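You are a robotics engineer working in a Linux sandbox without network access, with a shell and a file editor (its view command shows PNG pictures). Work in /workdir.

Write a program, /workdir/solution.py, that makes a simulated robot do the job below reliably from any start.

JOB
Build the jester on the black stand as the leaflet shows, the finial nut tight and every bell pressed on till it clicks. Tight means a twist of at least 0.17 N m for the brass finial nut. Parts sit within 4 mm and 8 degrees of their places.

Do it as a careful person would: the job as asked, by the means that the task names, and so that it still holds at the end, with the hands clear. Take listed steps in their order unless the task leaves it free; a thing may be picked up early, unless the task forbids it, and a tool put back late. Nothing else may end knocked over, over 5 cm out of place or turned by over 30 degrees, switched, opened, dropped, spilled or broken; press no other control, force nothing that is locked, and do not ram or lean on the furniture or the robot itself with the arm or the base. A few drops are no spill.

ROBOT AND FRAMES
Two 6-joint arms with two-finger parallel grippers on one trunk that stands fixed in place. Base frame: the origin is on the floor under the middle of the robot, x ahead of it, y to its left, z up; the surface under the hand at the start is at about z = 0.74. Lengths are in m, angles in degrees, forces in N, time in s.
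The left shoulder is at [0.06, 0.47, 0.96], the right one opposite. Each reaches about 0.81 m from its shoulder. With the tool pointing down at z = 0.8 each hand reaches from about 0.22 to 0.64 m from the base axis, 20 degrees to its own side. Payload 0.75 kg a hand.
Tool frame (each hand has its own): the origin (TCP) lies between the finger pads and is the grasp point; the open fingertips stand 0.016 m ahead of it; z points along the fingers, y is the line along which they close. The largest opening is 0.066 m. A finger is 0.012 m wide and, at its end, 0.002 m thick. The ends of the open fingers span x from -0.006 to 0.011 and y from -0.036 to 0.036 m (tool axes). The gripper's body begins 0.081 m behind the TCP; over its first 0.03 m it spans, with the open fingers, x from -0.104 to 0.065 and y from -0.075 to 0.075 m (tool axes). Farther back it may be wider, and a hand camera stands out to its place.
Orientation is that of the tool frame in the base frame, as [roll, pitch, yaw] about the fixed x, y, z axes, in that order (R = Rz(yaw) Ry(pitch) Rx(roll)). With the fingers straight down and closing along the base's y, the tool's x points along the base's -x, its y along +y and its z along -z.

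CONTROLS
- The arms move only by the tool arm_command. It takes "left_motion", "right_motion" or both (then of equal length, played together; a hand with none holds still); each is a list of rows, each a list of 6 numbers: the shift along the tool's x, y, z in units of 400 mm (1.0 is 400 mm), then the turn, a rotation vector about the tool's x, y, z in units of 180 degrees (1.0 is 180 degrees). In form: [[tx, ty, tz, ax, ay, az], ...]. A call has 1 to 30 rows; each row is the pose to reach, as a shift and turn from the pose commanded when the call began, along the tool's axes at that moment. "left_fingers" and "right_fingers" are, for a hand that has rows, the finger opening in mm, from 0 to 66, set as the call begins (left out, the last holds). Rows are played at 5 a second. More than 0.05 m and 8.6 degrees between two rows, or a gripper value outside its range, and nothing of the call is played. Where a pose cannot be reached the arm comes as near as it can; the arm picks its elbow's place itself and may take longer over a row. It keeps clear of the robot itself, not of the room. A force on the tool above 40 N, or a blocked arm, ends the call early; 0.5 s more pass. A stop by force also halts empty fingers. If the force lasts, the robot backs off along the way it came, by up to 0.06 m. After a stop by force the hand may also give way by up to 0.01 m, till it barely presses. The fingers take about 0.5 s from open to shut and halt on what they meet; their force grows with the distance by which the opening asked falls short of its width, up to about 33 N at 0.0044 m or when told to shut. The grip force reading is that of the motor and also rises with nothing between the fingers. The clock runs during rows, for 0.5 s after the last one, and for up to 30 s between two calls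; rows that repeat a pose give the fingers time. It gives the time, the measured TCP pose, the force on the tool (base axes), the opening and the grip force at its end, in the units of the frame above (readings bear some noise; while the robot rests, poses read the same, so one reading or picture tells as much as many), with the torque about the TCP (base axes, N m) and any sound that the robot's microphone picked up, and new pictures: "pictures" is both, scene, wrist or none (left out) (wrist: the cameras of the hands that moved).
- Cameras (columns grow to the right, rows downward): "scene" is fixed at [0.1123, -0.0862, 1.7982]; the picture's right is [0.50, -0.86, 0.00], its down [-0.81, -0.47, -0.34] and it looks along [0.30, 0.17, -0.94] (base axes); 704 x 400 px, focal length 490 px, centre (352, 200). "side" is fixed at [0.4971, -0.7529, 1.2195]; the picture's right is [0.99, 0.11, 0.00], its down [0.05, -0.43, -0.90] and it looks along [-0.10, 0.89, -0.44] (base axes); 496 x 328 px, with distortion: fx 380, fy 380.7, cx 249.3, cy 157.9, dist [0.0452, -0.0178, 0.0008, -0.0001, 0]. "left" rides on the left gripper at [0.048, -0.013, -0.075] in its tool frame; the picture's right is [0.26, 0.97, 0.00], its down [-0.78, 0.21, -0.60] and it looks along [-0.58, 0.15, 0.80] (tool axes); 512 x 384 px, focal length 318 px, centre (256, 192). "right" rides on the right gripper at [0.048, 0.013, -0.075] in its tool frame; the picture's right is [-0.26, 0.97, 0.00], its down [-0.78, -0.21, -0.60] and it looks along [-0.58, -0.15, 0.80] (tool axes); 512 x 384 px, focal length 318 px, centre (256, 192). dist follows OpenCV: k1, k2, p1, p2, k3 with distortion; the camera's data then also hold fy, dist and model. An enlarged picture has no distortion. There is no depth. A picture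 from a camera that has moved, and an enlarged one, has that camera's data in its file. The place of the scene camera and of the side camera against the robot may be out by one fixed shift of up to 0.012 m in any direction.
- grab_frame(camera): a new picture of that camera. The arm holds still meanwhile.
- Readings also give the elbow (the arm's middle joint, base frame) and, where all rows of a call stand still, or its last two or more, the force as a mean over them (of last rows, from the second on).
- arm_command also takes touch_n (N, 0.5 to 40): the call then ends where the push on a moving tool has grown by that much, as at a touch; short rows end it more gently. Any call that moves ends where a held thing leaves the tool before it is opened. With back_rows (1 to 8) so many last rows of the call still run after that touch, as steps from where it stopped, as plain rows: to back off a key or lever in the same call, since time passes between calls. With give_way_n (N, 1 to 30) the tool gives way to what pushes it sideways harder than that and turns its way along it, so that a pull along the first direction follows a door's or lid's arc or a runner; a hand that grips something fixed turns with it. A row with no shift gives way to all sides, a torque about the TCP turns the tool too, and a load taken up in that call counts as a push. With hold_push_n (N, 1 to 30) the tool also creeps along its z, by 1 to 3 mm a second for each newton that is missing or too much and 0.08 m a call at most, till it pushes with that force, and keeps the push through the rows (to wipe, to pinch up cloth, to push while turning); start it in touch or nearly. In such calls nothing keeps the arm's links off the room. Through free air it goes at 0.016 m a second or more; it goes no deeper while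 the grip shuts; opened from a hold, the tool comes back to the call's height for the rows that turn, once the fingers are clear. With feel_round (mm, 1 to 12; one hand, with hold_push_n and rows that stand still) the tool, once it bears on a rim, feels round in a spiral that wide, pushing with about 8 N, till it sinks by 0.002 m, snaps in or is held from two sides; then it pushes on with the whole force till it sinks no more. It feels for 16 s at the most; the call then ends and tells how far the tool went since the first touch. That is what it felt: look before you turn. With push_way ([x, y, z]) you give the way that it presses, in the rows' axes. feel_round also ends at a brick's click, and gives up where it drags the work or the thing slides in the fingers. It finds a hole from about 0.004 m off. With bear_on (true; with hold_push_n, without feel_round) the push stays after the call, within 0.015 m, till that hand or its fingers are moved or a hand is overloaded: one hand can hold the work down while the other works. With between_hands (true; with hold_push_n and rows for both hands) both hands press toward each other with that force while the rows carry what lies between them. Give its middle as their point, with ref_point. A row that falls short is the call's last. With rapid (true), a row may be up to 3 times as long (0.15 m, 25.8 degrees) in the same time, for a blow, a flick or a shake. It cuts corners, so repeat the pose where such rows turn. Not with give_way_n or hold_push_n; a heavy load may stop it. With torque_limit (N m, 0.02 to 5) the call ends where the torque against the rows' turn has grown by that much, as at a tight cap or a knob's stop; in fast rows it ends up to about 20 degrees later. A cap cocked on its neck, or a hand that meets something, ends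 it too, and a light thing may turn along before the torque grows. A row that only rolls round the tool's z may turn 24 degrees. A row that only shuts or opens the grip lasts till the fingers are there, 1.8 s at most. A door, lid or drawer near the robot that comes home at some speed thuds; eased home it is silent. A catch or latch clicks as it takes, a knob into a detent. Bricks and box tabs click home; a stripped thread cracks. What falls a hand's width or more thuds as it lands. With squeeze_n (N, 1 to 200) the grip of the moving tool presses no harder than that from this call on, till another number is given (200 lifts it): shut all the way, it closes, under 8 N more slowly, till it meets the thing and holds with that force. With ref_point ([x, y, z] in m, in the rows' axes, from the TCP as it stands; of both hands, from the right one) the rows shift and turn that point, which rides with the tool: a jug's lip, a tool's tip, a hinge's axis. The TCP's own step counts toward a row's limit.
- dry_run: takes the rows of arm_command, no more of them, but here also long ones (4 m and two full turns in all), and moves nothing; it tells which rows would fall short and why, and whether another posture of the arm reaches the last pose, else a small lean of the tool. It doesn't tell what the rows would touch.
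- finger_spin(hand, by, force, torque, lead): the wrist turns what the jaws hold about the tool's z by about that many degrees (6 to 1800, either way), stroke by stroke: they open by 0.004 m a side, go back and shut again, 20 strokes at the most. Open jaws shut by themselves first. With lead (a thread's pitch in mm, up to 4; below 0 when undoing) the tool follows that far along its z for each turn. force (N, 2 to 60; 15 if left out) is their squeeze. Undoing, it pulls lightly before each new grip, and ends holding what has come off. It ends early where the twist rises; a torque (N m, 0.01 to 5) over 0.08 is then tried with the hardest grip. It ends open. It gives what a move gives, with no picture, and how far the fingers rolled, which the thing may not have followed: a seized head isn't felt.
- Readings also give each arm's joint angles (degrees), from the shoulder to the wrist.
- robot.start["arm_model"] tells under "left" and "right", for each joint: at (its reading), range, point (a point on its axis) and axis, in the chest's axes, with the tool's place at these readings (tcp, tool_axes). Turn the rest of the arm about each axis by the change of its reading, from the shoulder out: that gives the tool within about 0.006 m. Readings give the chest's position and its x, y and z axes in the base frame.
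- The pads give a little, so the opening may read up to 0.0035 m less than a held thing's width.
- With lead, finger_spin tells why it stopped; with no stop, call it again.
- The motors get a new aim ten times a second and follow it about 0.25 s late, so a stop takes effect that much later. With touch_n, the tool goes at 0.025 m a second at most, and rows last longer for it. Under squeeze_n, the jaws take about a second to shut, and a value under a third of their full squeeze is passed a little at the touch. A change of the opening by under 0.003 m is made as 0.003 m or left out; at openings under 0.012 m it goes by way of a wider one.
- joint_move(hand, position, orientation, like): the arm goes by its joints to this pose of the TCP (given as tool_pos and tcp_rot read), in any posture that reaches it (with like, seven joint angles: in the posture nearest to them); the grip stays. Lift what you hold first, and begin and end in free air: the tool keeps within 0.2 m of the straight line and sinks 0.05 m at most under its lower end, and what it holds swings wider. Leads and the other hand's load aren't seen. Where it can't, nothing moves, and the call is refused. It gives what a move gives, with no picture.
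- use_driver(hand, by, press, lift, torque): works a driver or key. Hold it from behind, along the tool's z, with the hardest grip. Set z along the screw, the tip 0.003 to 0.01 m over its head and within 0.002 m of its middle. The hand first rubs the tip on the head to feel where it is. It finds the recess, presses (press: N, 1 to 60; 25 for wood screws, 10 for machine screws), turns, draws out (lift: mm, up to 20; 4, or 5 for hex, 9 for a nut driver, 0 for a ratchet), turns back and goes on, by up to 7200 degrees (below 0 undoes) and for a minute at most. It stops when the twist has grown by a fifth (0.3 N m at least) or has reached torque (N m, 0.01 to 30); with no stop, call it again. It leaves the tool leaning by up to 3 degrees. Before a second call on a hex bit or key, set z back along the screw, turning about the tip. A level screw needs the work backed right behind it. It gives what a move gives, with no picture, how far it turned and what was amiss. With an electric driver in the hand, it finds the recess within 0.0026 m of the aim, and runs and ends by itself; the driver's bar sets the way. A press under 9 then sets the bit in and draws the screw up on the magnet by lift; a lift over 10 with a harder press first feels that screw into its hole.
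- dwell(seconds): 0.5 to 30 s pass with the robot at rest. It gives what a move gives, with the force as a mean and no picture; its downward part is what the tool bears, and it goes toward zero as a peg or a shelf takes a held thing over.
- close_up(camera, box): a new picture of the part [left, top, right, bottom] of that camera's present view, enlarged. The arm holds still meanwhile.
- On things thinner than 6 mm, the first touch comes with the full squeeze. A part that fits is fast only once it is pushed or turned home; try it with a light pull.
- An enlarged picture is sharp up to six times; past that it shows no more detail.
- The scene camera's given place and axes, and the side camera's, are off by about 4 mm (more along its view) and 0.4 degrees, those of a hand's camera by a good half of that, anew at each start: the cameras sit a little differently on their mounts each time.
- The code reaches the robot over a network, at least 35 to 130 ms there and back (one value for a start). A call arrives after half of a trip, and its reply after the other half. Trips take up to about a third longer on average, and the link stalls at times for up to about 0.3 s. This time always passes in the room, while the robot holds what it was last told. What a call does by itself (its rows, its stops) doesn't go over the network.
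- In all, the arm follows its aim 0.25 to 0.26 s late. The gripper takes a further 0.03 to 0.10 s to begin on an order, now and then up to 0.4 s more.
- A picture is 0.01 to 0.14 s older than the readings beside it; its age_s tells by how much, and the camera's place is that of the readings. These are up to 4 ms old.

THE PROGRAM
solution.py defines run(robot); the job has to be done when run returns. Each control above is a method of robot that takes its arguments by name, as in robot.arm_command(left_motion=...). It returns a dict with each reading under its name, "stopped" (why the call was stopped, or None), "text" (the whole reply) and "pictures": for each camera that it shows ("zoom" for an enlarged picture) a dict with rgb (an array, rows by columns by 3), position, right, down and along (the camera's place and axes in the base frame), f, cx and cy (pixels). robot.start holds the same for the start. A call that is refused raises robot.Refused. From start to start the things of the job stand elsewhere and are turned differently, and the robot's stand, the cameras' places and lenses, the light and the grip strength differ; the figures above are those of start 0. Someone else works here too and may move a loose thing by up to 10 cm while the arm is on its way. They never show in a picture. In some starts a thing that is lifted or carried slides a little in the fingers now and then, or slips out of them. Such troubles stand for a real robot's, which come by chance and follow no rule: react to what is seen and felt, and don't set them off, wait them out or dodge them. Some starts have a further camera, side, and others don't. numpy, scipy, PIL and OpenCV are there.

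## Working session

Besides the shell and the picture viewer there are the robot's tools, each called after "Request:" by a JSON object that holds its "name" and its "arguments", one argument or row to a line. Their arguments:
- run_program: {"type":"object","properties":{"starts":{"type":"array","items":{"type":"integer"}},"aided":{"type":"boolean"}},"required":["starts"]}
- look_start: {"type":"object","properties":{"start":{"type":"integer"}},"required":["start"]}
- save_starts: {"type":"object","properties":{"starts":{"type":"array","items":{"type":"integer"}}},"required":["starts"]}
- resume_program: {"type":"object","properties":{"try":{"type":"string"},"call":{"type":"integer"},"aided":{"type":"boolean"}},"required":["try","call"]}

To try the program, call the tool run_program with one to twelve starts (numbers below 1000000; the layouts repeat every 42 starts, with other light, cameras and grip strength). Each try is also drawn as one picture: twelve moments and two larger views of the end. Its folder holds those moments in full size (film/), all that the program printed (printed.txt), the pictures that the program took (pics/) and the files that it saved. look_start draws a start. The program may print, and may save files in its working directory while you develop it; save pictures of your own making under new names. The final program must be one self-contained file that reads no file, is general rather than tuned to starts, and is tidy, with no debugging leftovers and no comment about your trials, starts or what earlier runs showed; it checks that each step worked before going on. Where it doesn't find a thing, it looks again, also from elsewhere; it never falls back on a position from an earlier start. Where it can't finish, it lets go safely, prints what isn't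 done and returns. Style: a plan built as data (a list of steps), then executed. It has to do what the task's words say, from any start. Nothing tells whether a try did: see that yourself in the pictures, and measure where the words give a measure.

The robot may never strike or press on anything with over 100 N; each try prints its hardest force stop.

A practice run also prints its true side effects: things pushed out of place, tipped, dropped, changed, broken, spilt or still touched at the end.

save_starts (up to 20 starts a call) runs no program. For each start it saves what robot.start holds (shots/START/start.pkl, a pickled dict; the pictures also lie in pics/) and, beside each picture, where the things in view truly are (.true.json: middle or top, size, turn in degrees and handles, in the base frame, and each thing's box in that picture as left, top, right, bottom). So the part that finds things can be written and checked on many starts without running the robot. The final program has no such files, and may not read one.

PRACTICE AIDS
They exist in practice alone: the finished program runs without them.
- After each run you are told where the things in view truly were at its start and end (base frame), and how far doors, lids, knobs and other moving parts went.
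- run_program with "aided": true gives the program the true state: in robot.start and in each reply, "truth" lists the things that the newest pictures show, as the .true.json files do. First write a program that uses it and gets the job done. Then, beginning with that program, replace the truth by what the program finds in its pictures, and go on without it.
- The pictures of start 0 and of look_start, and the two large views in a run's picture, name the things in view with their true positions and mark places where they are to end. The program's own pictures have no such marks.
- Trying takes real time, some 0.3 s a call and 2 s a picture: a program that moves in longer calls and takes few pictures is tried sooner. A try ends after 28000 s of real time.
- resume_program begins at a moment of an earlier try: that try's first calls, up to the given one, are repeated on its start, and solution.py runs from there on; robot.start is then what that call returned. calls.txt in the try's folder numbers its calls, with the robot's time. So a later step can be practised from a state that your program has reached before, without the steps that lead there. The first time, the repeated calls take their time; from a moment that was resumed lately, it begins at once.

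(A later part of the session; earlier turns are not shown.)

```bash
cd /workdir && cat src/l_fitting.py
```

```text
# ---------------------------------------------------------------- measuring what is built

def follow_host(bench, host, pictures):
    """Notes where whole pictures show a built thing; tells whether they do."""
    tilt = 0 if host.kind is STAND else 2
    freedom = free([2.5 * MM, 2.5 * MM, tilt * MM], [tilt, tilt, 2 * tilt], about=host.middle - origin(host.pose))
    seen = bench.refit(host, freedom, pictures)
    if seen.share > 0.45 * host.kind.clarity:
        bench.follow(host, seen.pose)
    return seen.share > 0.45 * host.kind.clarity


def follow_stand(bench, pictures):
    """Finds the stand with all that is on it in whole pictures, going out from where it was."""
    stand = bench.those(STAND)[0]
    before, steps = stand.pose, np.arange(-8, 9) * 13 * MM
    base = next((ruff for ruff in bench.those(RUFF) if ruff.host), stand)

    def refit(pose):
        bench.move(stand, pose)
        for _ in range(2):
            seen = bench.refit(base, free([4 * MM, 4 * MM, 0], [0, 0, 6 * (base is not stand)]), pictures)
            bench.move(stand, seen.pose @ inverse(base.pose) @ stand.pose)
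        return -seen.share, stand.pose

    for step in sorted(lattice(steps, steps, [0]), key=norm):
        yaws = range(-45, 45, 15) if base is not stand and norm(step) < 0.02 else [0]
        lack, pose = cheapest(refit(shift(step) @ before @ turn(Z, yaw * DEG)) for yaw in yaws)
        if -lack > 0.5 * base.kind.clarity:
            bench.move(stand, pose)
            return follow_face(bench, pictures)
    bench.move(stand, before)


def follow_face(bench, pictures):
    """Settles by the head's white half, if that is on, which of its four ways the stand is turned."""
    stand, lights, whites = bench.those(STAND)[0], [], []
    for head, picture in itertools.product([head for head in bench.those(HEAD) if head.host], pictures):
        uv = picture.pixels(4)
        faces = np.array([nearest_faces(picture, [(HEAD.shape, pose)], uv) for pose in head.pose @ spins(4)])
        seen = faces[0, 0] < nearest_faces(picture, bench.bodies(head) + picture.hands, uv)[0]
        lights.extend(sample(picture.rgb, uv).min(1)[seen])
        whites.extend(faces[:, 1, seen].T == WHITE)
    if lights:
        bench.move(stand, stand.pose @ spins(4)[np.argmax((lights - np.mean(lights)) @ whites)])


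def sight_host(bench, arm, host, mouth):
    """Measures where a built thing is, above all round its point that is to take the next one."""
    kind = host.kind
    for _ in range(2):
        point = carry(host.pose, mouth)
        whole, close = bench.views(arm, host, 42, point, 0.03 if kind is STAND else 0.022)
        if not follow_host(bench, host, whole):
            follow_stand(bench, whole)
        if norm(carry(host.pose, mouth) - point) < 8 * MM:
            break
    seen = bench.refit(host, free([1.2 * MM, 1.2 * MM, 0.7 * MM], [0, 0, 2]), close)
    if kind in (STAND, CROWN):
        starts = host.pose @ turn(Z, np.arange(-40, 41, 10) * DEG)
        seen = seen.or_else(bench.refit(host, free([1.5 * MM, 1.5 * MM, 0.7 * MM], [0, 0, 5]), close, starts), 1.05)
    if seen.share < 0.4 * kind.clarity:
        raise Setback('the %s is not where it was' % kind.name)
    bench.follow(host, seen.pose)


def is_seated(bench, arm, thing, host, seat):
    """Looks whether a thing is on its seat; notes its pose if it is near."""
    thing.pose = host.pose @ seat
    whole, close = bench.views(arm, thing, 45)
    follow_host(bench, host, whole)
    thing.pose = seat = host.pose @ seat
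    seen = bench.refit(thing, free([1.5 * MM, 1.5 * MM, 3 * MM], 3, about=thing.middle - origin(seat)), close)
    off = gap(seat, seen.pose) * np.r_[[1] * 5, thing.kind.symmetry != ROUND]
    thing.pose = seen.pose
    return seen.share > 0.45 * thing.kind.clarity and norm(off[:3]) < 3.5 * MM and norm(off[3:]) < 10 * DEG


# ---------------------------------------------------------------- fitting things on

HOVER = 0.012
WRIGGLES = np.array([4 * Z, -4 * Z, 3 * X, 3 * Y, -3 * X, -3 * Y, 8 * Z, -8 * Z]) * DEG


def align(bench, picture, thing, least):
    """Shifts a picture's camera so that it shows a thing where that is known to be; tells whether it shows it."""
    picture.slack, picture.doubt = EXACT, 3 * MM
    seen = bench.refit(thing, free([2 * MM, 2 * MM, 0], 0, picture.pose), [picture], shape=SLIT_BELLS.get(thing.kind))
    picture.pose = shift(origin(thing.pose - seen.pose)) @ picture.pose
    return seen.share > least * thing.kind.clarity and seen.length > 0.015


class Guide:
    """Moves a held thing along the vertical through its seat; heights count from there."""

    def __init__(self, bench, arm, place, host):
        self.bench, self.arm, self.thing, self.place, self.host = bench, arm, arm.held, place, host
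        self.offset, self.twist = np.zeros(3), np.zeros(3)
        self.turn, self.first_grip, self.vantages = None, None, []
        arm.heard = ''

    @property
    def seat(self):
        return self.host.pose @ self.turn

    @property
    def point(self):
        return carry(self.arm.grip, self.place.tip)

    @property
    def miss(self):
        return carry(self.arm.pose, self.point) - carry(self.seat, self.place.tip)

    @property
    def height(self):
        return self.miss[2]

    @property
    def is_astray(self):
        """Whether the thing has slid off beside a small seat."""
        return self.host.kind is not STAND and norm(self.miss[:2]) > 10 * MM

    @property
    def is_deep(self):
        """Whether the thing is so far on that it may be let go."""
        return self.arm.clicked or self.height < min(self.place.entry - 8 * MM, 0.03) and not self.is_astray

    @property
    def slip(self):
        """How far the thing has tipped in the fingers since it was lined up."""
        return norm(self.arm.grip[:3, 2] - self.first_grip[:3, 2])

    def tool(self, height):
        tip = nudged(self.seat @ shift(self.place.tip), np.r_[self.offset + height * Z, self.twist])
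        spin = rotvec_of(inverse(self.arm.grip) @ self.first_grip)[2] * (self.thing.kind.symmetry == ROUND)
        return tip @ shift(-self.place.tip) @ inverse(self.arm.grip @ turn(Z, spin))

    def line_up(self):
        """Brings the thing over its seat, and for a small seat the other hand's camera beside it."""
        bench, arm, place, host = self.bench, self.arm, self.place, self.host
        cost, seat = Holds(bench, arm, self.thing, present_grasp(arm), host.pose @ place.turns, place.rise).best(0)
        if cost == np.inf or self.thing.kind in BELLS and arm.grip[2, 2] > -0.5:
            raise Setback('the %s cannot be seated as it is held' % self.thing.kind.name)
        self.turn, self.first_grip = inverse(host.pose) @ seat, arm.grip
        bench.make_way_for(arm)
        bench.travel(arm, arm.chain.joints(self.tool(place.rise)))
        arm.settle(self.tool(place.entry + HOVER), -Z, self.point, 0.8 * MM)
        self.choose_vantages()
        self.take_bearings()

    def choose_vantages(self):
        """Finds postures from which the other hand's camera sees a small seat from new sides."""
        other, mouth = self.bench.other(self.arm), carry(self.host.pose, self.place.mouth)
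        self.vantages, camera = [], self.arm.pose @ self.arm.chain.lens
        with contextlib.suppress(Setback):
            for aside in (90, 65)[:(self.host.kind is not STAND) + (self.thing.kind in HORNS)]:
                ways = swing(tool_axes(azimuth(mouth - origin(camera)) + np.array([-aside, aside]) * DEG, 59 * DEG), Z)
                self.vantages.append(self.bench.vantage(other, [self.host, self.thing], ways, mouth + 8 * MM * Z, 0.018))
                camera = other.chain.predict(self.vantages[-1])[0]

    def side_views(self):
        """The other hand's pictures of the seat that show the thing too."""
        other, pictures = self.bench.other(self.arm), []
        for posture in sorted(self.vantages, key=lambda q: norm(q - other.goal)):
            with contextlib.suppress(NoWay):
                if norm(posture - other.goal) > DEG:
                    self.bench.view(other, posture)
                pictures.append(self.bench.shoot(other, carry(self.host.pose, self.place.mouth) + HOVER * Z, 0.03))
        return [picture for picture in pictures if align(self.bench, picture, self.thing, 0.3)]

    def take_bearings(self):
        """Sees how the thing sits in the fingers, and just where its seat is from there."""
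        bench, arm, host = self.bench, self.arm, self.host
        mouth, held = carry(host.pose, self.place.mouth), check_grip(bench, arm)
        pictures = [bench.shoot(arm) if host.kind is STAND else bench.shoot(arm, mouth, 0.022)]
        pictures[0].slack = EXACT
        sides = self.side_views()
        if sides:
            for side in sides:
                side.slack = MM
            fit_grip(bench, arm, [held] + sides)
            pictures += [side for side in sides if align(bench, side, self.thing, 0.4)]
        seen = bench.refit(host, free([1.2 * MM, 1.2 * MM, 0.9 * MM], [0, 0, 1]), pictures)
        if host.kind is RUFF:
            starts = shift(np.outer([-8, -4, 0, 4], MM * Z)) @ host.pose
            freedom = free([MM, MM, 2 * MM], 2, about=mouth - origin(host.pose))
            seen = seen.or_else(bench.refit(host, freedom, pictures, starts), 1.5)
        if host.kind is CROWN:
            starts = host.pose @ turn(Z, np.arange(-16, 17, 8) * DEG)
            seen = seen.or_else(bench.refit(host, free([3 * MM, 3 * MM, MM], [0, 0, 4]), pictures, starts), 1.1)
        if seen.share > 0.5 * host.kind.clarity and host.kind is not STAND:
            bench.follow(host, seen.pose)
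        elif seen.share < 0.25 * host.kind.clarity and seen.length > 0.05 * seen.share:
            raise Setback('the %s has moved' % host.kind.name)

    def press(self, force):
        self.arm.exert(self.arm.q, self.point, np.outer([-force] * 3, Z))

    def wriggle(self):
        """Turns the caught thing this way and that under a push; stays at a turn that lets it sink, if one does."""
        arm, height, twist = self.arm, self.height, self.twist
        self.offset = self.miss * [1, 1, 0]
        for self.twist in np.r_[twist + WRIGGLES, [twist]]:
            arm.play(arm.led(arm.line(self.tool(height)), arm.load(self.point, -8 * Z)))
            if self.height < height - 2 * MM:
                return True
        return False

    def urge(self, goal, forces):
        for force in forces:
            self.press(force)
            if self.height < goal + 1.4 * MM or self.arm.clicked or self.is_astray:
                return True
        return False

    def sink(self, height, stride):
        """Goes down stride by stride, pressing and wriggling where the thing hangs back; False if it is held up."""
        goal = self.height
        while goal > height and not self.is_astray:
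            goal = max(height, min(goal, self.height) - stride)
            self.arm.glide(self.tool(goal), max(2 * MM, stride / 5))
            if self.height > goal + 2.5 * MM and not self.urge(goal, (5, 8) if self.thing.kind in HORNS else (6, 11)):
                caught = self.height < self.place.entry - 4 * MM
                if caught and self.wriggle():
                    goal = self.height
                elif not (self.is_deep and self.urge(goal, (18, 25))):
                    return False
        return not self.is_astray

    def lift(self):
        self.arm.ease()
        self.arm.slide((self.place.entry + HOVER - self.height) * Z, 3 * MM)
        self.arm.take_aim()
        self.twist = np.zeros(3)
        self.take_bearings()
        if self.slip > 8 * DEG:
            self.line_up()

    def enter(self):
        """Gets the thing started: where it lands on the rim, it is lifted and tried at the next likeliest place."""
        entry, places = self.place.entry, lattice(*[np.arange(-4, 4.1, 0.25) * MM] * 2, [0])
        belief = np.exp(-dot(places, places) / (2 * (1.3 * MM) ** 2))
        for _ in range(9):
            self.offset = places[belief.argmax()]
            self.arm.settle(self.tool(entry + 4 * MM), -Z, self.point)
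            if self.sink(max(0, entry - 22 * MM), 10 * MM if entry < 8 * MM else 7 * MM) or self.is_deep:
                return
            for tried in (self.offset, self.miss):
                belief *= 1 - 0.65 * np.exp(-(norm((places - tried)[:, :2], axis=1) / (1.1 * MM)) ** 4)
            self.lift()
        raise Setback('the %s does not go on' % self.thing.kind.name)


def slide_home(guide):
    guide.enter()
    if not guide.sink(0, 15 * MM) and not guide.is_deep:
        raise Setback('the %s jams' % guide.thing.kind.name)
    for force in (6, 12):
        guide.press(force)


def press_bell(guide, hardest):
    """Presses ever harder, toward the host's own seat and tipping along with it, till the bell clicks or rolls."""
    arm, start = guide.arm, guide.arm.pose
    pinch = carry(start, PINCH)
    lever = pinch - origin(guide.host.pose)
    way = -Z - 0.5 * unit(lever)[2] * unit(lever * [1, 1, 0])
    for force, rocking in [(force, 0) for force in range(7, hardest + 1, 3)] + [(hardest - 2, 4)]:
        moved = carry(arm.pose, PINCH) - pinch
        tool = frame(np.cross(lever, moved) / dot(lever, lever), pinch + moved * Z) @ shift(-pinch) @ start
        sideways = np.r_[ring_of(rocking, 8 if rocking else 1), np.zeros((2, 2))] @ [X, Y]
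        arm.exert(arm.chain.joints(tool), PINCH, force * way + sideways)
        if not arm.clicked and force > 7:
            check_grip(guide.bench, arm)
        if arm.clicked or guide.slip > 16 * DEG:
            return


def click_on(guide):
    """Presses a bell on once the cameras show it square on its pin."""
    for attempt in range(6):
        guide.enter()
        if not guide.arm.clicked:
            guide.take_bearings()
            centred = norm(guide.miss[:2]) < (1.3 + 0.4 * attempt) * MM and guide.slip < 10 * DEG
            if centred and guide.height < guide.place.entry + (1 + attempt) * MM:
                press_bell(guide, 19 + 3 * min(attempt, 2))
        if guide.arm.clicked:
            return
        guide.lift()
    raise Setback('the %s does not click' % guide.thing.kind.name)
```

```bash
cd /workdir && cat src/m_nut.py src/n_plan.py
```

```text
# ---------------------------------------------------------------- the nut

LEAD = 1 * MM / (2 * np.pi)
TIGHT, AMPLY_TIGHT = 0.18, 0.25
TURNING_GRASPS = round_grasps(25, 9.5, 4.5, [0])[0]


class Turner:
    """Turns the nut about the post's axis in strokes, the hand leaning if it cannot stand upright there."""

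    def __init__(self, bench, arm):
        self.bench, self.arm = bench, arm
        (self.stand,), (self.crown,), (self.nut,) = map(bench.those, (STAND, CROWN, NUT))
        room, angles, options = Room(bench, arm, bench.bodies(self.nut)), np.arange(0, -720, -7.5) * DEG, []
        for grasp in TURNING_GRASPS:
            lean = abs(grasp.frame[0, 2])
            self.grasp = shift(-grasp.frame[0, 3] * (lean < 0.01) * X) @ grasp.frame
            q = self.joints(angles)
            costs = np.where((leeway(q) > 4 * DEG) & (room.clearance(q, grasp.opening) > MM), strain(q), np.inf)
            for count in (25, 19, 14, 10, 7):
                means = np.lib.stride_tricks.sliding_window_view(costs, count).mean(1)
                options.append((0.5 * means.min() + 4 * lean + 30 / count, self.grasp, angles[means.argmin():][:count]))
        self.cost, self.grasp, self.angles = cheapest(options)

    def tools(self, angles, heights=0.):
        return shift(origin(self.nut.pose) + np.multiply.outer(heights, Z)) @ turn(Z, angles) @ self.grasp

    def joints(self, angles, heights=0.):
        return self.arm.chain.joints(self.tools(angles, heights), rounds=5)

    def look(self):
        """Sees where the crown is now; returns the nut's height over it, and how far the crown has turned."""
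        bench, crown, nut = self.bench, self.crown, self.nut
        pictures = [bench.shoot(self.arm, origin(nut.pose), 0.036)]
        seen = max((fit(CROWN.shape, pose, free([1.2 * MM, 1.2 * MM, 0], [0, 0, 3]), pictures, bench.bodies(crown))
                    for pose in crown.pose @ turn(Z, np.arange(10, -50, -5) * DEG)), key=lambda f: f.share)
        if seen.share < 0.45 * CROWN.clarity:
            raise Setback('the crown is not where it was')
        turned = -gap(crown.pose, seen.pose)[5]
        bench.move(self.stand, seen.pose @ inverse(crown.pose) @ self.stand.pose)
        nut.pose = shift(np.r_[crown.pose[:2, 3], nut.pose[2, 3]])
        nut.pose = bench.refit(nut, free([0, 0, 0.6 * MM], 0), pictures).pose
        return nut.pose[2, 3] - crown.pose[2, 3] - CROWN_HOLE[2] * MM, turned

    def grip(self):
        self.arm.settle(self.tools(self.angles[0]), -Z, within=0.6 * MM)
        self.arm.fingers(0, 5)
        if self.arm.width < 18 * MM:
            raise Setback('the fingers missed the nut')

    def turn(self, angles, push):
        """Turns on, bearing down so that the stand stays; returns the motors' twist, their friction included."""
        arm, angles = self.arm, np.atleast_1d(angles)
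        arm.play(arm.led(self.joints(angles, LEAD * (angles - self.angles[0])), arm.load(PINCH, -push * Z)))
        return -arm.wrench @ gap(*arm.chain.tool(self.joints(angles[-1] - np.array([0, DEG])), true=False)) / DEG

    def release(self):
        self.arm.ease()
        self.arm.fingers(TURNING_GRASPS.opening[0], 2)

    def turn_back(self, angle):
        self.arm.play(self.arm.led(self.joints(np.r_[angle, self.angles[self.angles >= angle][::-1]], MM)))
        self.arm.take_aim()

    def run_down(self):
        """Turns in long strokes till the nut is nearly down; returns how far it still has to go."""
        to_go = np.inf
        while True:
            height, turned = self.look()
            to_go = min(to_go, height)
            angles = self.angles[LEAD * (self.angles[0] - self.angles) < to_go - 0.5 * MM]
            if len(angles) < 7 or turned > 15 * DEG:
                break
            self.grip()
            self.turn(angles, 4)
            self.release()
            self.turn_back(angles[-1])
            to_go -= 0.6 * LEAD * np.ptp(angles)
        if height > 2 * MM:
            raise Setback('the nut does not go down')
        return height

    def feel(self, push, enough):
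        """Makes a short stroke step by step, till the twist is enough; returns the twists."""
        twists = []
        for angle in np.linspace(*self.angles[[0, 6]], 16)[1:]:
            twists.append(self.turn(angle, push))
            if len(twists) > 5 and np.median(twists[-3:]) > enough:
                break
        self.release()
        self.turn_back(angle)
        return twists

    def tighten(self, height):
        """Turns with the hardest grip till the twist is ample, or the fingers have slipped twice on the tight nut."""
        idle, twists = np.median(self.feel(0, np.inf)), [0]
        for _ in range(int((height + MM) / LEAD / np.ptp(self.angles[:7]))):
            self.grip()
            twists.append(median_filter(self.feel(7, idle + AMPLY_TIGHT), 3, mode='constant').max() - idle)
            self.look()
            if twists[-1] > AMPLY_TIGHT or min(twists[-2:]) > TIGHT:
                return print('The nut is tight with %.2f N m' % max(twists))
        raise Setback('the nut does not get tight')


def screw_tight(bench, place, crown):
    turner = min((Turner(bench, arm) for arm in bench.arms), key=lambda turner: turner.cost)
    if turner.cost == np.inf:
        raise Setback('neither hand has room to turn the nut')
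    arm = turner.arm
    sight_host(bench, arm, crown, origin(place.seat))
    tool = turner.tools(turner.angles[0])
    bench.travel(arm, arm.chain.joints(backed(tool, STAND_OFF)), TURNING_GRASPS.opening[0])
    arm.glide(backed(tool, 3 * MM))
    turner.tighten(turner.run_down())
    let_go(arm)
    follow_stand(bench, bench.views(arm, bench.those(HEAD)[0], 45, radius=0.07)[0])


# ---------------------------------------------------------------- the plan

@dataclass
class Place:
    """A seat for a kind of thing in its host's frame; entry: the height over it at which the two first meet."""
    kind: Kind
    host: Kind
    seat: np.ndarray
    entry: float
    fasten: object = slide_home

    @property
    def tip(self):
        """The point of the thing that meets its host first."""
        return -TENON * MM * Z * (self.kind in HORNS)

    @property
    def mouth(self):
        """The point of the host that the tip meets."""
        return carry(self.seat, self.tip + self.entry * Z)

    @property
    def rise(self):
        return self.entry + 0.018

    @property
    def turns(self):
        return self.seat @ spins(max(self.kind.symmetry, STAND.symmetry * (self.host is STAND)))


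@dataclass
class Step:
    words: str
    action: object
    places: list


def on_post(kind, height):
    return [Place(kind, STAND, shift(height * MM * Z), (POST_TOP - height) * MM)]


def loose(bench, kind, place):
    """A loose thing of a kind: the one that is at the place already, or else the handiest."""
    if bench.misses(kind):
        look_for(bench, kind)
    return min((thing for thing in bench.those(kind) if not thing.host), key=lambda thing: (
        norm(origin(thing.pose) - place) > 0.015,
        thing.tries + norm(thing.middle - bench.nearest_arm(thing.middle).chain.shoulder)))


def measure_stand(bench):
    """Finds out how the square post is turned."""
    stand = loose(bench, STAND, origin(bench.mat))
    try:
        sight_host(bench, bench.nearest_arm(stand.middle), stand, 0.14 * Z)
    except Setback:
        bench.forget(stand)
        raise


def clear_space(bench, place, stand):
    """Moves aside the small things that the ruff would cover, unless that proves too hard."""
    def is_covered(thing):
        skin = carry(inverse(stand.pose) @ thing.pose, thing.kind.shape.skin)
        return thing.kind.lean > 90 and norm(skin[:, :2], axis=1).min() < place.kind.shape.radius + 8 * MM

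    for thing in list(filter(is_covered, bench.things)) * (bench.setbacks < 4):
        inspect(bench, thing)
        if is_covered(thing):
            relay(bench, thing)


def fell_into_place(bench, place, host):
    """Looks whether a thing that was lost over its place is there; tells whether that leaves nothing to do."""
    seat = origin(host.pose @ place.seat)
    lost = [thing for thing in bench.phantoms if thing.kind is place.kind and norm((origin(thing.pose) - seat)[:2]) < 0.04]
    if lost and bench.misses(place.kind) and is_seated(bench, bench.nearest_arm(seat), lost[-1], host, place.seat):
        bench.phantoms.remove(lost[-1])
        bench.things.append(Thing(place.kind, lost[-1].pose, None if place.fasten is click_on else host))
        return place.fasten is not click_on
    return False


def fit_one(bench, place, host):
    """Fetches one thing, fastens it in its place and makes sure that it is there."""
    if fell_into_place(bench, place, host):
        return
    thing = loose(bench, place.kind, origin(host.pose @ place.seat))
    thing.tries += 1
    arm = fetch(bench, thing, host.pose @ place.turns, place.rise, lambda arm: sight_host(bench, arm, host, place.mouth))
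    guide = Guide(bench, arm, place, host)
    guide.line_up()
    place.fasten(guide)
    arm.ease()
    let_go(arm)
    if thing.kind is HEAD:
        host.pose = guide.seat @ inverse(place.seat)
    thing.pose = host.pose @ place.seat
    if place.fasten is not click_on and not is_seated(bench, arm, thing, host, place.seat):
        raise Setback('the %s is not in its place' % thing.kind.name)
    thing.host = host


PLAN = [
    Step('clear the space round the stand', clear_space, on_post(RUFF, 38)),
    Step('put the ruff on the post', fit_one, on_post(RUFF, 38)),
    Step('press the silver bells on the ruff', fit_one,
         [Place(SILVER_BELL, RUFF, shift(at * MM), PIN_LENGTH * MM, click_on) for at in RUFF_PINS]),
    Step('put the frill on the post', fit_one, on_post(FRILL, 54)),
    Step('put the head on the post', fit_one, on_post(HEAD, 67)),
    Step('put the crown on the post', fit_one, on_post(CROWN, 123)),
    Step('set the nut on the thread', fit_one, [Place(NUT, CROWN, shift(28 * MM * Z), 5 * MM)]),
    Step('screw the nut tight', screw_tight, [Place(NUT, CROWN, shift(22 * MM * Z), 6 * MM)]),
    Step('stand the horns in the crown', fit_one,
         [Place(kind, CROWN, spin @ shift(CROWN_HOLE * MM), TENON * MM) for kind, spin in zip(HORNS * 2, spins(4))]),
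    Step('press the gold bells on the horns', fit_one,
         [Place(GOLD_BELL, horn, shift(HORN_PIN * MM), PIN_LENGTH * MM, click_on) for horn in HORNS]),
]


def free_hands(bench):
    """After a setback: backs off, and sets down what is still held."""
    for arm in sorted(bench.arms, key=lambda arm: bool(arm.held)):
        arm.fingers(0 if arm.held else None)
        if arm.held and arm.width < 3 * MM:
            bench.forget(arm.held)
            arm.held = None
        if arm.held:
            lift_off(bench, arm)
            with contextlib.suppress(Setback):
                check_grip(bench, arm)
            set_down(bench, arm)
        elif Room(bench, arm).clearance(arm.q, arm.width) < 0.012:
            let_go(arm)
        arm.take_aim()


def stand_back(bench):
    free_hands(bench)
    for arm in bench.arms:
        bench.park(arm)


def persist(bench, action, *arguments, tries=12):
    """Does something, starting afresh with free hands after each setback; tells whether it got done."""
    for bench.setbacks in range(tries):
        try:
            if bench.setbacks:
                free_hands(bench)
            action(bench, *arguments)
            return True
        except (Setback, bench.robot.Refused) as setback:
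            print('Setback:', setback)
    return False


def carry_out(bench, step):
    """Fills a step's places, the farthest first, as the nearer things would be in the way."""
    shoulder = bench.nearest_arm(bench.those(STAND)[0].middle).chain.shoulder
    jobs = [(place, host) for place in step.places for host in bench.those(place.host)]
    jobs.sort(key=lambda job: -norm(origin(job[1].pose @ job[0].seat) - shoulder))
    return all(persist(bench, step.action, *job) for job in jobs)


def run(robot):
    bench, to_do = Bench(robot), list(PLAN)
    if persist(bench, survey, tries=2) and persist(bench, measure_stand):
        while to_do and carry_out(bench, to_do[0]):
            print('Done:', to_do.pop(0).words)
    persist(bench, stand_back, tries=3)
    for step in to_do:
        print('Not done:', step.words)
```

```bash
cd /workdir && cat exp/trace.py exp/o.py b.sh mk.sh; cat mock.py; cat ed.py lib.py
```

```text
import sys
_R=[None]; _t0=time.time(); STOP=None; PROFILE=False; RESUMES={}; SHOW=True
_print0=print
def print(*a): _print0('%4d'%_R[0].n,*a)
def _v(x): return '['+' '.join('%.1f'%v for v in x)+']'
def _name(shape): return ([k.name for k in STOCK if k.shape is shape]+['?'])[0]
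_fit=fit; _refit=Bench.refit
def refit(B,t,fr,pictures,poses=None,shape=None):
    f=_refit(B,t,fr,pictures,poses,shape); who=sys._getframe(1).f_code.co_name
    if who in ('close_on','sight_host','is_seated','follow_host','take_bearings','align','look','follow_rack'):
        print('  ',who,t.kind.name,'%.2f'%f.share,_v(gap(t.pose,f.pose)/U6),'#%d'%_k[0])
        if SHOW and (who!='align' or f.share<.5*t.kind.clarity): show(who+' '+t.kind.name,pictures,[(shape or t.kind.shape,f.pose)],B.bodies(t))
    return f
Bench.refit=refit
_views=Bench.views
def views(s,*a,**k): r=list(_views(s,*a,**k)); s_last[:]=r; return r
s_last=[]; Bench.views=views
_inspect=inspect
def inspect(B,t):
    m=t.middle
    try: _inspect(B,t)
    finally:
      if s_last:
        f=_fit(*t.body,free(.1*MM,0),s_last[1],B.bodies(t),1); print('   inspect',t.kind.name,'%.2f'%f.share,_v(t.middle/MM),'moved %.1f tilt %.0f'%(norm(m-t.middle)/MM,np.arccos(min(1,t.pose[2,2]))/DEG),'#%d'%_k[0]); show('inspect',s_last[1],[t.body],B.bodies(t))
_cg=fit_grip
def fit_grip(B,a,ps):
    g=a.grip; t=a.held
    try: return _cg(B,a,ps)
    finally:
        sh=SLIT_BELLS.get(t.kind,t.kind.shape); f=_fit(sh,a.pose@a.grip,free(.1*MM,0),ps,B.bodies(t),1); d=shift(-PINCH)@a.grip@inverse(g)@shift(PINCH)
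        print('   grip%d %.2f'%(len(ps),f.share),_v(gap(np.eye(4),d)/U6),'w %.1f'%(a.width/MM),'#%d'%_k[0]); show('grip',ps,[(sh,a.pose@a.grip)],B.bodies(t))
_tb=Guide.take_bearings
def _bear(s): _tb(s); print('   bearings',_v(s.miss/MM),'slip %.0f'%(s.slip/DEG),'vantages',len(s.vantages))
Guide.take_bearings=_bear
_wg=Guide.wriggle
def _wrig(s): r=_wg(s); print('    wriggle',r,_v(s.twist/DEG),_v(s.miss/MM)); return r
Guide.wriggle=_wrig
_fs=follow_stand
def follow_stand(B,ps):
    S=B.those(STAND)[0]; p=S.pose; _fs(B,ps); print('   follow_stand',_v(gap(p,S.pose)/U6),'#%d'%_k[0]); show('stand',ps,[t.body for t in B.things if t.host or t is S])
_co=close_on
def close_on(B,a,t,g,*x):
    T=t.pose@g.frame; print('  take',a.side,t.kind.name,'cost %.1f w %.0f/%.0f lean %.0f tilt %.0f'%(g.cost,g.width/MM,g.opening/MM,np.arccos(-T[2,2])/DEG,np.arcsin(abs(T[2,1]))/DEG),_v(carry(g.frame,PINCH)/MM))
    _co(B,a,t,g,*x); print('   shut w %.1f'%(a.width/MM),_v((carry(a.grip@g.frame,FINGERTIP)-FINGERTIP)/MM))
_sink=Guide.sink
def sink(s,h,*a):
    m=s.miss; r=_sink(s,h,*a); print('   sink',_v(m/MM),'->',_v(s.miss/MM),r,'F',_v(s.arm.force),'lean %.0f'%(np.arccos(-s.arm.pose[2,2])/DEG)); return r
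Guide.sink=sink
_press=Guide.press
def press(s,F): _press(s,F); print('    press',F,_v(s.miss/MM),'F',_v(s.arm.force))
Guide.press=press
def _wrap(name):
    f=globals()[name]
    def g(*a,**k): print(' ',name); return f(*a,**k)
    globals()[name]=g
for _n in ('relay','set_down','hand_over','look_for','free_hands','draw_out'): _wrap(_n)
_af=open('arms.txt','w'); _note=Arm.note
def note(s,r):
    _note(s,r)
    if _R[0] and hasattr(s,'aim'): _af.write('%d %s q %s tip %s F %s w %.1f\n'%(_R[0].n,s.side[0],'['+' '.join('%.2f'%v for v in s.q/DEG)+']',_v(carry(s.pose,FINGERTIP)/MM),_v(s.force),s.width/MM)); _af.flush()
Arm.note=note
_play=Arm.play
def play(s,*a,**k):
    _play(s,*a,**k); _af.write('      %s goal-q %s tipgoal %s\n'%(sys._getframe(1).f_code.co_name,'['+' '.join('%.2f'%v for v in (s.goal-s.q)/DEG)+']',_v(carry(s.chain.tool(s.goal),FINGERTIP)/MM)))
Arm.play=play
class Halt(Exception): pass
MAXSET=99; _fh=free_hands; _ns=[0]
def free_hands(B):
    if sys._getframe(1).f_code.co_name=='stand_back': return _fh(B)
    _ns[0]+=1
    _save(B,B.robot,'setback')
    if _ns[0]>MAXSET: raise Halt
    _fh(B)
_fo=fit_one
def fit_one(B,place,host):
    if any(t.host and t.kind is place.kind and norm(origin(t.pose-host.pose@place.seat))<.01 for t in B.things): return
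    if STOP and place.kind.name.endswith(STOP): raise Halt
    print('FIT',place.kind.name,'t %.0f real %.0f'%(B.arms[0].reply['t'],time.time()-_t0)); _fo(B,place,host); B.arms[0].fingers(None,1); save(B,B.robot,place.kind.name)
_st=screw_tight
def screw_tight(B,place,host):
    if not getattr(B,'tight',0): print('SCREW t %.0f real %.0f'%(B.arms[0].reply['t'],time.time()-_t0)); _st(B,place,host); B.tight=1; B.arms[0].fingers(None,1); save(B,B.robot,'tight')
for _s in PLAN: _s.action=globals()[_s.action.__name__]
def _yaw(n): return ([t['yaw'] for t in _R[0].truth if n in t['name']]+[np.nan])[0]
_tl=Turner.look
def _look(s):
    sh=s.bench.shoot; ps=[]; s.bench.shoot=lambda *x: ps.append(sh(*x)) or ps[-1]
    try: h,t=_tl(s)
    finally: del s.bench.shoot; show('look',ps,[s.crown.body,s.nut.body],s.bench.bodies(s.crown,s.nut))
    print('   look %.0f lean %.0f h %.2f turned %.1f yaw %.1f'%(np.ptp(s.angles)/DEG,np.arcsin(s.grasp[0,2])/DEG,h/MM,t/DEG,azimuth(s.crown.pose[:3,0])/DEG),_v(origin(s.nut.pose)/MM),'TRUE nut %.1f crown %.1f stand %.1f'%(_yaw('nut'),_yaw('crown'),_yaw('stand')),'#%d'%(_k[0]-1)); return h,t
Turner.look=_look
_tf=Turner.feel
def _feel(s,p,e): r=_tf(s,p,e); print('   feel',p,' '.join('%.0f'%(100*t) for t in r)); return r
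Turner.feel=_feel
_ex=Arm.exert
def _exert(s,q,p,F):
    m=carry(s.pose,PINCH); _ex(s,q,p,F)
    if sys._getframe(1).f_code.co_name not in ('press',): print('    push',_v(F[0]),_v((carry(s.pose,PINCH)-m)/MM),'F',_v(s.force))
Arm.exert=_exert
_sv,_ms,_run,_Bench=survey,measure_stand,run,Bench
def survey(B):
    if not B.things: _sv(B); print('found',len(B.things))
def measure_stand(B):
    if not getattr(B,'measured',0): _ms(B); B.measured=1; B.arms[0].fingers(None,1); save(B,B.robot,'stand')
def resumed(robot):
    import glob
    t=robot.start['t']; n=os.getcwd().split('_start')[-1]
    dt,f=min((abs(float(open(f).read())-t),f[:-2]) for f in glob.glob(f'/workdir/runs/*_start{n}/ck_*.pkl.t'))
    print('RESUME',f,dt); assert dt<3
    globals()['RESUME']=f; return restore(robot)
_save=save
def save(B,robot,name): _save(B,robot,name); open(f'ck_{robot.n:04d}.pkl.t','w').write(str(B.arms[0].reply['t']))
def run(robot):
    robot=_R[0]=Spy(robot)
    if robot.start['t']>0:
        B=resumed(robot); Bench.__init__=lambda s,r: s.__dict__.update({'setbacks':0,'dice':np.random.default_rng(0),**B.__dict__})
    import cProfile,pstats; pr=cProfile.Profile(time.process_time)
    if PROFILE: pr.enable()
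    try: _run(robot)
    except Halt: pass
    except Exception: print(traceback.format_exc()); raise
    print('END real %.0f cpu %.0f'%(time.time()-_t0,time.process_time()))
    if PROFILE: pr.disable(); pr.dump_stats('prof')
MAXSET=12
cd /workdir; cat src/?_*.py exp/dev0.py "$@" > solution.py && python3 -c "import ast;ast.parse(open('solution.py').read())"
for n in "$@"; do timeout 560 python3 mock.py runs/036_start$n/ck_006?.pkl > m$n.txt 2>&1; done
from lib import *
import lib,traceback
G=lib.__dict__
class Mock:
    class Refused(Exception): pass
    def __init__(s,B): s.B=B; s.start=B.robot.start; s.n=0; s.w=.02
    def reply(s):
        s.n+=1; return {'stopped':None}
    def pic(s,camera,key,box=None):
        s.n+=1; a=s.B.arms[camera=='right']; d=dict(s.start['pictures'][camera]); T=a.chain.tool(a.q,true=False)@a.chain.mount
        d.update(right=T[:3,0],down=T[:3,1],along=T[:3,2],position=T[:3,3]); return {'pictures':{key:d}}
    def grab_frame(s,camera): return s.pic(camera,camera)
    def close_up(s,camera,box): return s.pic(camera,'zoom')
def play(s,aims,opening=None,**o):
    R=s.robot; R.n+=1; aims=s.paced([s.aim]+list(aims),.045,8*DEG); assert np.isfinite(aims).all(); s.aim=aims[-1]; s.q=s.aim-s.lag
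    if opening is not None: s.width=min(max(opening,R.w*(opening==0)),.066)
    if s.held: s.held.pose=s.pose@s.grip
    if sys._getframe(2).f_code.co_name=='press_bell' and sys._getframe(2).f_locals['force']>10: s.heard='snap'
Arm.play=play; Arm.take_aim=lambda s:s.robot.reply()
G['fit']=lambda sh,p,*a,**k: Fit(p,np.eye(6),.7,.1)
G['best_fit']=lambda k,ps,*a: Fit(ps[0],np.eye(6),.7,.1)
G['look_alikes']=lambda k,p:[p]
G['locate_on_grid']=lambda *a:None
G['slit_poses']=lambda a,p:[a.pose@a.grip]
def wrap(n,f):
    o=G[n]
    def g(*a,**k): f(*a); return o(*a,**k)
    G[n]=g
def co(B,a,t,g,*x): B.robot.w=g.width-.002; T=t.pose@g.frame; print('\n ',a.side[0],t.kind.name,'lean %.0f'%(np.arccos(-T[2,2])/DEG),end='',flush=True)
wrap('close_on',co); wrap('set_down',lambda *a:print(' SET DOWN',end='')); wrap('hand_over',lambda *a:print(" PASS",end=""))
_tb=Guide.take_bearings
def tb(s):
    _tb(s)
    if s.height>.01:
        m=carry(s.host.pose,s.place.mouth); v=m-origin(s.arm.pose@s.arm.chain.lens); print(' put lean %.0f'%(np.arccos(-s.arm.pose[2,2])/DEG),end='')
        for q in s.vantages: w=m-origin(s.bench.other(s.arm).chain.predict(q)[0]); print(' witness az %.0f el %.0f d %.2f'%(wrapped(azimuth(v)-azimuth(w))/DEG,np.arcsin(-unit(w)[2])/DEG,norm(w)),end='')
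Guide.take_bearings=tb
_t=Turner.turn
def tt(s,a,p):
    r=_t(s,a,p)
    if np.size(a)>1: s.nut.pose=shift(-LEAD*np.ptp(a)*Z)@s.nut.pose
    return .3*(p>5)
Turner.turn=tt
def lk(s): return s.nut.pose[2,3]-s.crown.pose[2,3]-.022,0
Turner.look=lk
def fs(B,p): G['follow_face'](B,p) if 0 else None
G['follow_stand']=fs; G['survey']=G['measure_stand']=lambda B:None
import q5,q6
for k in ('Holds','Meeting','best_grasp'): setattr(q5,k,G[k])
_sd=G['set_down']
def sd(B,a,*x):
    t=a.held; _sd(B,a,*x); print(' at',(t.middle/MM).round(),q5.opts(B,t,x[0].poses,x[0].rise) if x and x[0] and t.kind in HORNS else '',end='')
G['set_down']=sd
_ri=Setback.__init__
def si(s,*a):
    _ri(s,*a); print('\n    [',' < '.join(f'{f.name}:{f.lineno}' for f in traceback.extract_stack()[-2:-8:-1] if f.name!='g'),']',end='')
Setback.__init__=si
def go(B):
    R=Mock(B); B.robot=R; B.dice=np.random.default_rng(0); B.setbacks=0
    for a in B.arms: a.robot=R
    if os.environ.get('TIP'):
        for t in B.things:
            if t.kind in BELLS: t.pose=shift(np.r_[t.middle[:2],MAT_Z+.0095])@turn(Z,B.dice.random()*6.28)@turn(X,float(os.environ['TIP'])*DEG)@shift(-t.kind.shape.middle)
    G['Bench']=type('B',(),{'__new__':lambda c,r:B,'park':Bench.park}); t0=time.time(); G['run'](R); print('\ncalls',R.n,'%.0fs'%(time.time()-t0)); G['Bench']=Bench
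if __name__=='__main__':
    for f in sys.argv[1:]: print('=====',f); go(ck(f))
def sub(f,a,b):
    import glob
    f=glob.glob(f'/workdir/src/{f}_*.py')[0] if len(f)==1 else f
    s=open(f).read(); assert s.count(a)==1,(f,a,s.count(a)); open(f,'w').write(s.replace(a,b))
def cut(f,a,b,new):
    import glob
    f=glob.glob(f'/workdir/src/{f}_*.py')[0] if len(f)==1 else f
    s=open(f).read(); i=s.index(a); j=s.index(b,i) if b else len(s); open(f,'w').write(s[:i]+new+s[j:])
import glob,pickle,sys,time,os
for _f in sorted(glob.glob('/workdir/src/?_*.py')): exec(compile(open(_f).read(),_f,'exec'))
from mont import mont
from plot import panel
from PIL import Image
np.set_printoptions(linewidth=200,suppress=True,precision=2)
def load(f): return pickle.load(open(f,'rb'))
def readpose(r,h): return frame(Rotation.from_euler('xyz',r[h+'_tcp_rot'],degrees=True).as_rotvec(),r[h+'_tool_pos'])
def overlay(pic,bodies,others=(),scale=1,gain=1.):
    im=np.clip(pic.rgb*gain,0,255).astype(np.uint8).copy()
    if scale!=1: im=cv2.resize(im,None,fx=scale,fy=scale,interpolation=cv2.INTER_CUBIC)
    for i,(sh,po) in enumerate(bodies):
        e=Edges(pic,sh,po,list(others)+[b for j,b in enumerate(bodies) if j!=i],1.2*MM)
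        b,m=e.pulls(np.zeros(len(e.uv)),0.25*MM)
        for (u,v),w in zip(e.uv,b):
            cv2.circle(im,(int(((u+.5)*scale-.5)*16),int(((v+.5)*scale-.5)*16)),14,(0,255,0) if w>.3 else (255,0,255),-1,cv2.LINE_AA,4)
    return im
def fmt(T): return np.r_[origin(T)/MM,Rotation.from_matrix(T[:3,:3]).as_euler('xyz',degrees=True)]
def sub(f,a,b):
    s=open(f).read(); assert a in s,(f,a); open(f,'w').write(s.replace(a,b))
class Dummy: pass
def ck(f):
    robot=Dummy()
    class U(pickle.Unpickler):
        def persistent_load(s,k): return robot if k=='robot' else globals()[k]
    obj,robot.start,robot.n=U(open(glob.glob(f)[0],'rb')).load(); return obj
def survey_data(n):
    B,out,ds=ck(f'/workdir/runs/017_start{n}/ck_*'); pics=[]
    for side,q,q2,d in out:
        a=B.arms[side=='right']; a.q=q; B.other(a).q=q2
        p=Picture(d,a.pose@a.chain.lens,a.gain); p.hands=a.bodies()[:2]+B.other(a).bodies(); pics.append(p)
    return B,pics
STARTS=[0,1,2,4,7,9,10,12,14,16,17]
def view_data(n):
    B,out=ck(sorted(glob.glob(f'/workdir/runs/018_start{n}/ck_*'))[-1]); res=[]
    for i,g,ps in out:
        for p in ps: p.rgb=(p.data['rgb']*g).astype(np.float32)
        res.append((B.things[i],ps[:2],ps[2:]))
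    return B,res
VS=[1,2,7,9,12,16,19]
import json
def run_pics(B,run,lo,hi):
    out=[]
    for f in sorted(glob.glob(f'/workdir/runs/{run}/pics/*_*.png')):
        b=os.path.basename(f)[:-4]; k,side=int(b.split('_')[0]),b.split('_')[1]
        if lo<=k<=hi and side in ('left','right'):
            d=json.load(open(f[:-4]+'.json')); d['rgb']=np.array(Image.open(f).convert('RGB')); a=B.arms[side=='right']
            q=a.chain.read_joints(stated_pose(d)@inverse(a.chain.mount)); p=Picture(d,a.chain.predict(q)[0],a.gain); p.hands=a.bodies(q,.066)[:2]+B.other(a).bodies(); p.k=k; out.append(p)
    return out
def pic_file(run,call):
    L=[l.split() for l in open(f'/workdir/runs/{run}/calls.txt')]; ks=[int(l[0]) for l in L if l[3] in('grab_frame','close_up')]
    fs=sorted(glob.glob(f'/workdir/runs/{run}/pics/*.png'),key=lambda f:int(os.path.basename(f).split('_')[0]))
    return fs[ks.index(max(k for k in ks if k<=call))-len(ks)]
def pic_at(B,a,run,call):
    f=pic_file(run,call); d=json.load(open(f[:-4]+'.json')); d['rgb']=np.array(Image.open(f).convert('RGB'))
    a.q=a.chain.read_joints(stated_pose(d)@inverse(a.chain.mount)); p=Picture(d,a.pose@a.chain.lens,a.gain); p.hands=a.bodies()[:2]; return p
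```

```bash
cd /workdir && ls runs | tail -14; cat sum.sh f.sh lg.sh ar.sh; sh sum.sh runs/038* 2>&1 | cut -c1-220 | head -120; head -5 runs/038_start44/calls.txt; cat exp/dev0.py
```

```text
037_start50
037_start7
038_start11
038_start12
038_start13
038_start15
038_start17
038_start18
038_start19
038_start3
038_start43
038_start44
038_start7
038_start9
for d in "$@"; do echo "== $d"; grep "Setb\|END\|Trace\|Error\|Not done\|tight with\|thud\|crack\|left the" $d/log.txt | cut -c1-130; done
echo "== $1"; sh lg.sh $1 $2 $3 | grep -v "CHECK\|align${4:+\\|$4}" | cut -c1-110
awk -v a=$2 -v b=$3 '$1>=a && $1<=b' /workdir/runs/$1/${4:-log}.txt | cut -c1-${5:-135}
awk -v a=$2 -v b=$3 '/^[0-9]/{on=($1>=a && $1<=b); if(on) printf "\n%s", $0; next} on{printf " |%s", substr($0,6)}' /workdir/runs/$1/arms.txt; echo
== runs/038_start11
 927 The nut is tight with 0.28 N m
1060 Setback: the right arm has no free way
1285 Setback: the red horn is not where it was
1772 END real 3254 cpu 277
== runs/038_start12
 872 The nut is tight with 0.26 N m
1294 Setback: the gold bell is not where it was
1588 END real 2814 cpu 227
== runs/038_start13
 909 The nut is tight with 0.30 N m
1636 END real 3106 cpu 271
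== runs/038_start15
 874 The nut is tight with 0.19 N m
1427 Setback: the fingers do not get round the gold bell
1645 END real 3041 cpu 250
== runs/038_start17
 137 Setback: the silver bell is not where it was
1099 The nut is tight with 0.26 N m
1132 Setback: the crown is not where it was
1158 Setback: the crown is not where it was
1182 Setback: the crown is not where it was
1206 Setback: the crown is not where it was
1230 Setback: the crown is not where it was
1255 Setback: the crown is not where it was
1281 Setback: the crown is not where it was
1305 Setback: the crown is not where it was
1329 Setback: the crown is not where it was
1353 Setback: the crown is not where it was
1377 Setback: the crown is not where it was
1401 Setback: the crown is not where it was
1407 Not done: stand the horns in the crown
1407 Not done: press the gold bells on the horns
1407 END real 3672 cpu 896
== runs/038_start18
1134 The nut is tight with 0.23 N m
1827 END real 3614 cpu 345
== runs/038_start19
 932 The nut is tight with 0.27 N m
1674 END real 3134 cpu 265
== runs/038_start3
 497 Setback: the crown is not where it was
 811 The nut is tight with 0.26 N m
1203 Setback: the red horn cannot be passed on as it is held
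1343 Setback: the gold bell cannot be seated as it is held
1604 END real 3021 cpu 286
== runs/038_start43
1072 The nut is tight with 0.20 N m
1591 Setback: the right arm does not reach there
1662    >> 1662 heard: thud
1663 Setback: the gold bell is not made out in the fingers
1664    >> 1664 stopped in row 1 (right hand): the held thing left the tool; the commanded pose is now the measured one
1664 Setback: the left arm was stopped: stopped in row 1 (right hand): the held thing left the tool; the commanded pose is now the
1799 Setback: the gold bell cannot be seated as it is held
1898 Setback: the gold bell cannot be seated as it is held
1925 Setback: neither hand can get hold of the gold bell
2170 Setback: neither hand can get hold of the gold bell
2182 Setback: neither hand can get hold of the gold bell
2194 Setback: neither hand can get hold of the gold bell
2206 Setback: neither hand can get hold of the gold bell
2218 Setback: neither hand can get hold of the gold bell
2230 Setback: neither hand can get hold of the gold bell
2242 Setback: neither hand can get hold of the gold bell
2242 END real 4192 cpu 325
== runs/038_start44
 320 Setback: the ruff has moved
 359 Setback: the ruff is not where it was
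 383 Setback: the ruff is not where it was
 408 Setback: the ruff is not where it was
 455 Setback: the ruff is not where it was
 477 Setback: the ruff is not where it was
 508 Setback: the ruff is not where it was
 530 Setback: the ruff is not where it was
 552 Setback: the ruff is not where it was
 576 Setback: the ruff is not where it was
 596 Setback: the ruff is not where it was
 616 Setback: the ruff is not where it was
 622 Not done: press the silver bells on the ruff
 622 Not done: put the frill on the post
 622 Not done: put the head on the post
 622 Not done: put the crown on the post
 622 Not done: set the nut on the thread
 622 Not done: screw the nut tight
 622 Not done: stand the horns in the crown
 622 Not done: press the gold bells on the horns
 622 END real 1826 cpu 676
== runs/038_start7
 136 Setback: the silver bell is not where it was
 255 Setback: the silver bell cannot be seated as it is held
1077 The nut is tight with 0.31 N m
1419    >> 1419 stopped in row 5 (right hand): the held thing left the tool; the commanded pose is now the measured one
1419 Setback: the right arm was stopped: stopped in row 5 (right hand): the held thing left the tool; the commanded pose is now th
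1806 END real 3366 cpu 315
== runs/038_start9
 975 The nut is tight with 0.26 N m
1692 END real 3262 cpu 249
1 1.3 s joint_move
2 6.3 s arm_command
3 7.1 s joint_move
4 7.9 s joint_move
5 12.6 s arm_command
import re,pickle,builtins,time,os,traceback
from PIL import Image
np.set_printoptions(linewidth=200,suppress=True,precision=2)
_lf=open('log.txt','w')
def print(*a): builtins.print(*a,file=_lf,flush=True)
def fmt(T): return np.r_[origin(T)/MM,Rotation.from_matrix(T[:3,:3]).as_euler('xyz',degrees=True)]
U6=np.array([MM]*3+[DEG]*3)
class Spy:
    def __init__(s,r): s.r=r; s.n=0; s.truth=[]; s.start=r.start; s.Refused=r.Refused
    def __getattr__(s,k):
        def f(**a):
            s.n+=1; o=getattr(s.r,k)(**a); s.truth=o.get('truth') or s.truth
            for l in o['text'].split('\n'):
                if re.search('heard|sound|click|thud|crack|stopped|left the|slip',l,re.I): print('   >>',s.n,l[:200])
            return o
        return f
_k=[0]
def show(name,pics,bodies,others=()):
    ims=[]
    for pic in pics:
        im=np.clip(pic.rgb,0,255).astype(np.uint8).copy()
        for i,(sh,po) in enumerate(bodies):
            e=Edges(pic,sh,po,list(others)+[b for j,b in enumerate(bodies) if j!=i],1.2*MM)
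            b,m=e.pulls(np.zeros(len(e.uv)),0.25*MM)
            for (u,v),w in zip(e.uv,b): cv2.circle(im,(int(u*16),int(v*16)),14,(0,255,0) if w>.3 else (255,0,255),-1,cv2.LINE_AA,4)
        cv2.putText(im,f'{_k[0]} {name}',(4,18),0,.6,(255,255,0),2); ims.append(cv2.resize(im,(512,384)))
    Image.fromarray(np.hstack(ims)).save(f'x{_k[0]:03d}_{name.split()[0]}.jpg',quality=90); _k[0]+=1
class _P(pickle.Pickler):
    def persistent_id(s,o):
        if isinstance(o,Spy): return 'robot'
        if isinstance(o,(Kind,Shape,type)):
            for k,v in globals().items():
                if v is o: return k
def save(obj,robot,name):
    with open(f'ck_{robot.n:04d}{"s"*(name=="setback")}.pkl','wb') as f: _P(f).dump((obj,robot.start,robot.n))
    print('CHECKPOINT',robot.n,name)
def restore(robot):
    import glob
    t=robot.start['t']
    for f in sorted(glob.glob('/workdir/runs/*/ck_*.pkl'),key=os.path.getmtime,reverse=True):
        if RESUME in f:
            class U(pickle.Unpickler):
                def persistent_load(s,k): return robot if k=='robot' else globals()[k]
            obj,robot.start,robot.n=U(open(f,'rb')).load(); return obj
```

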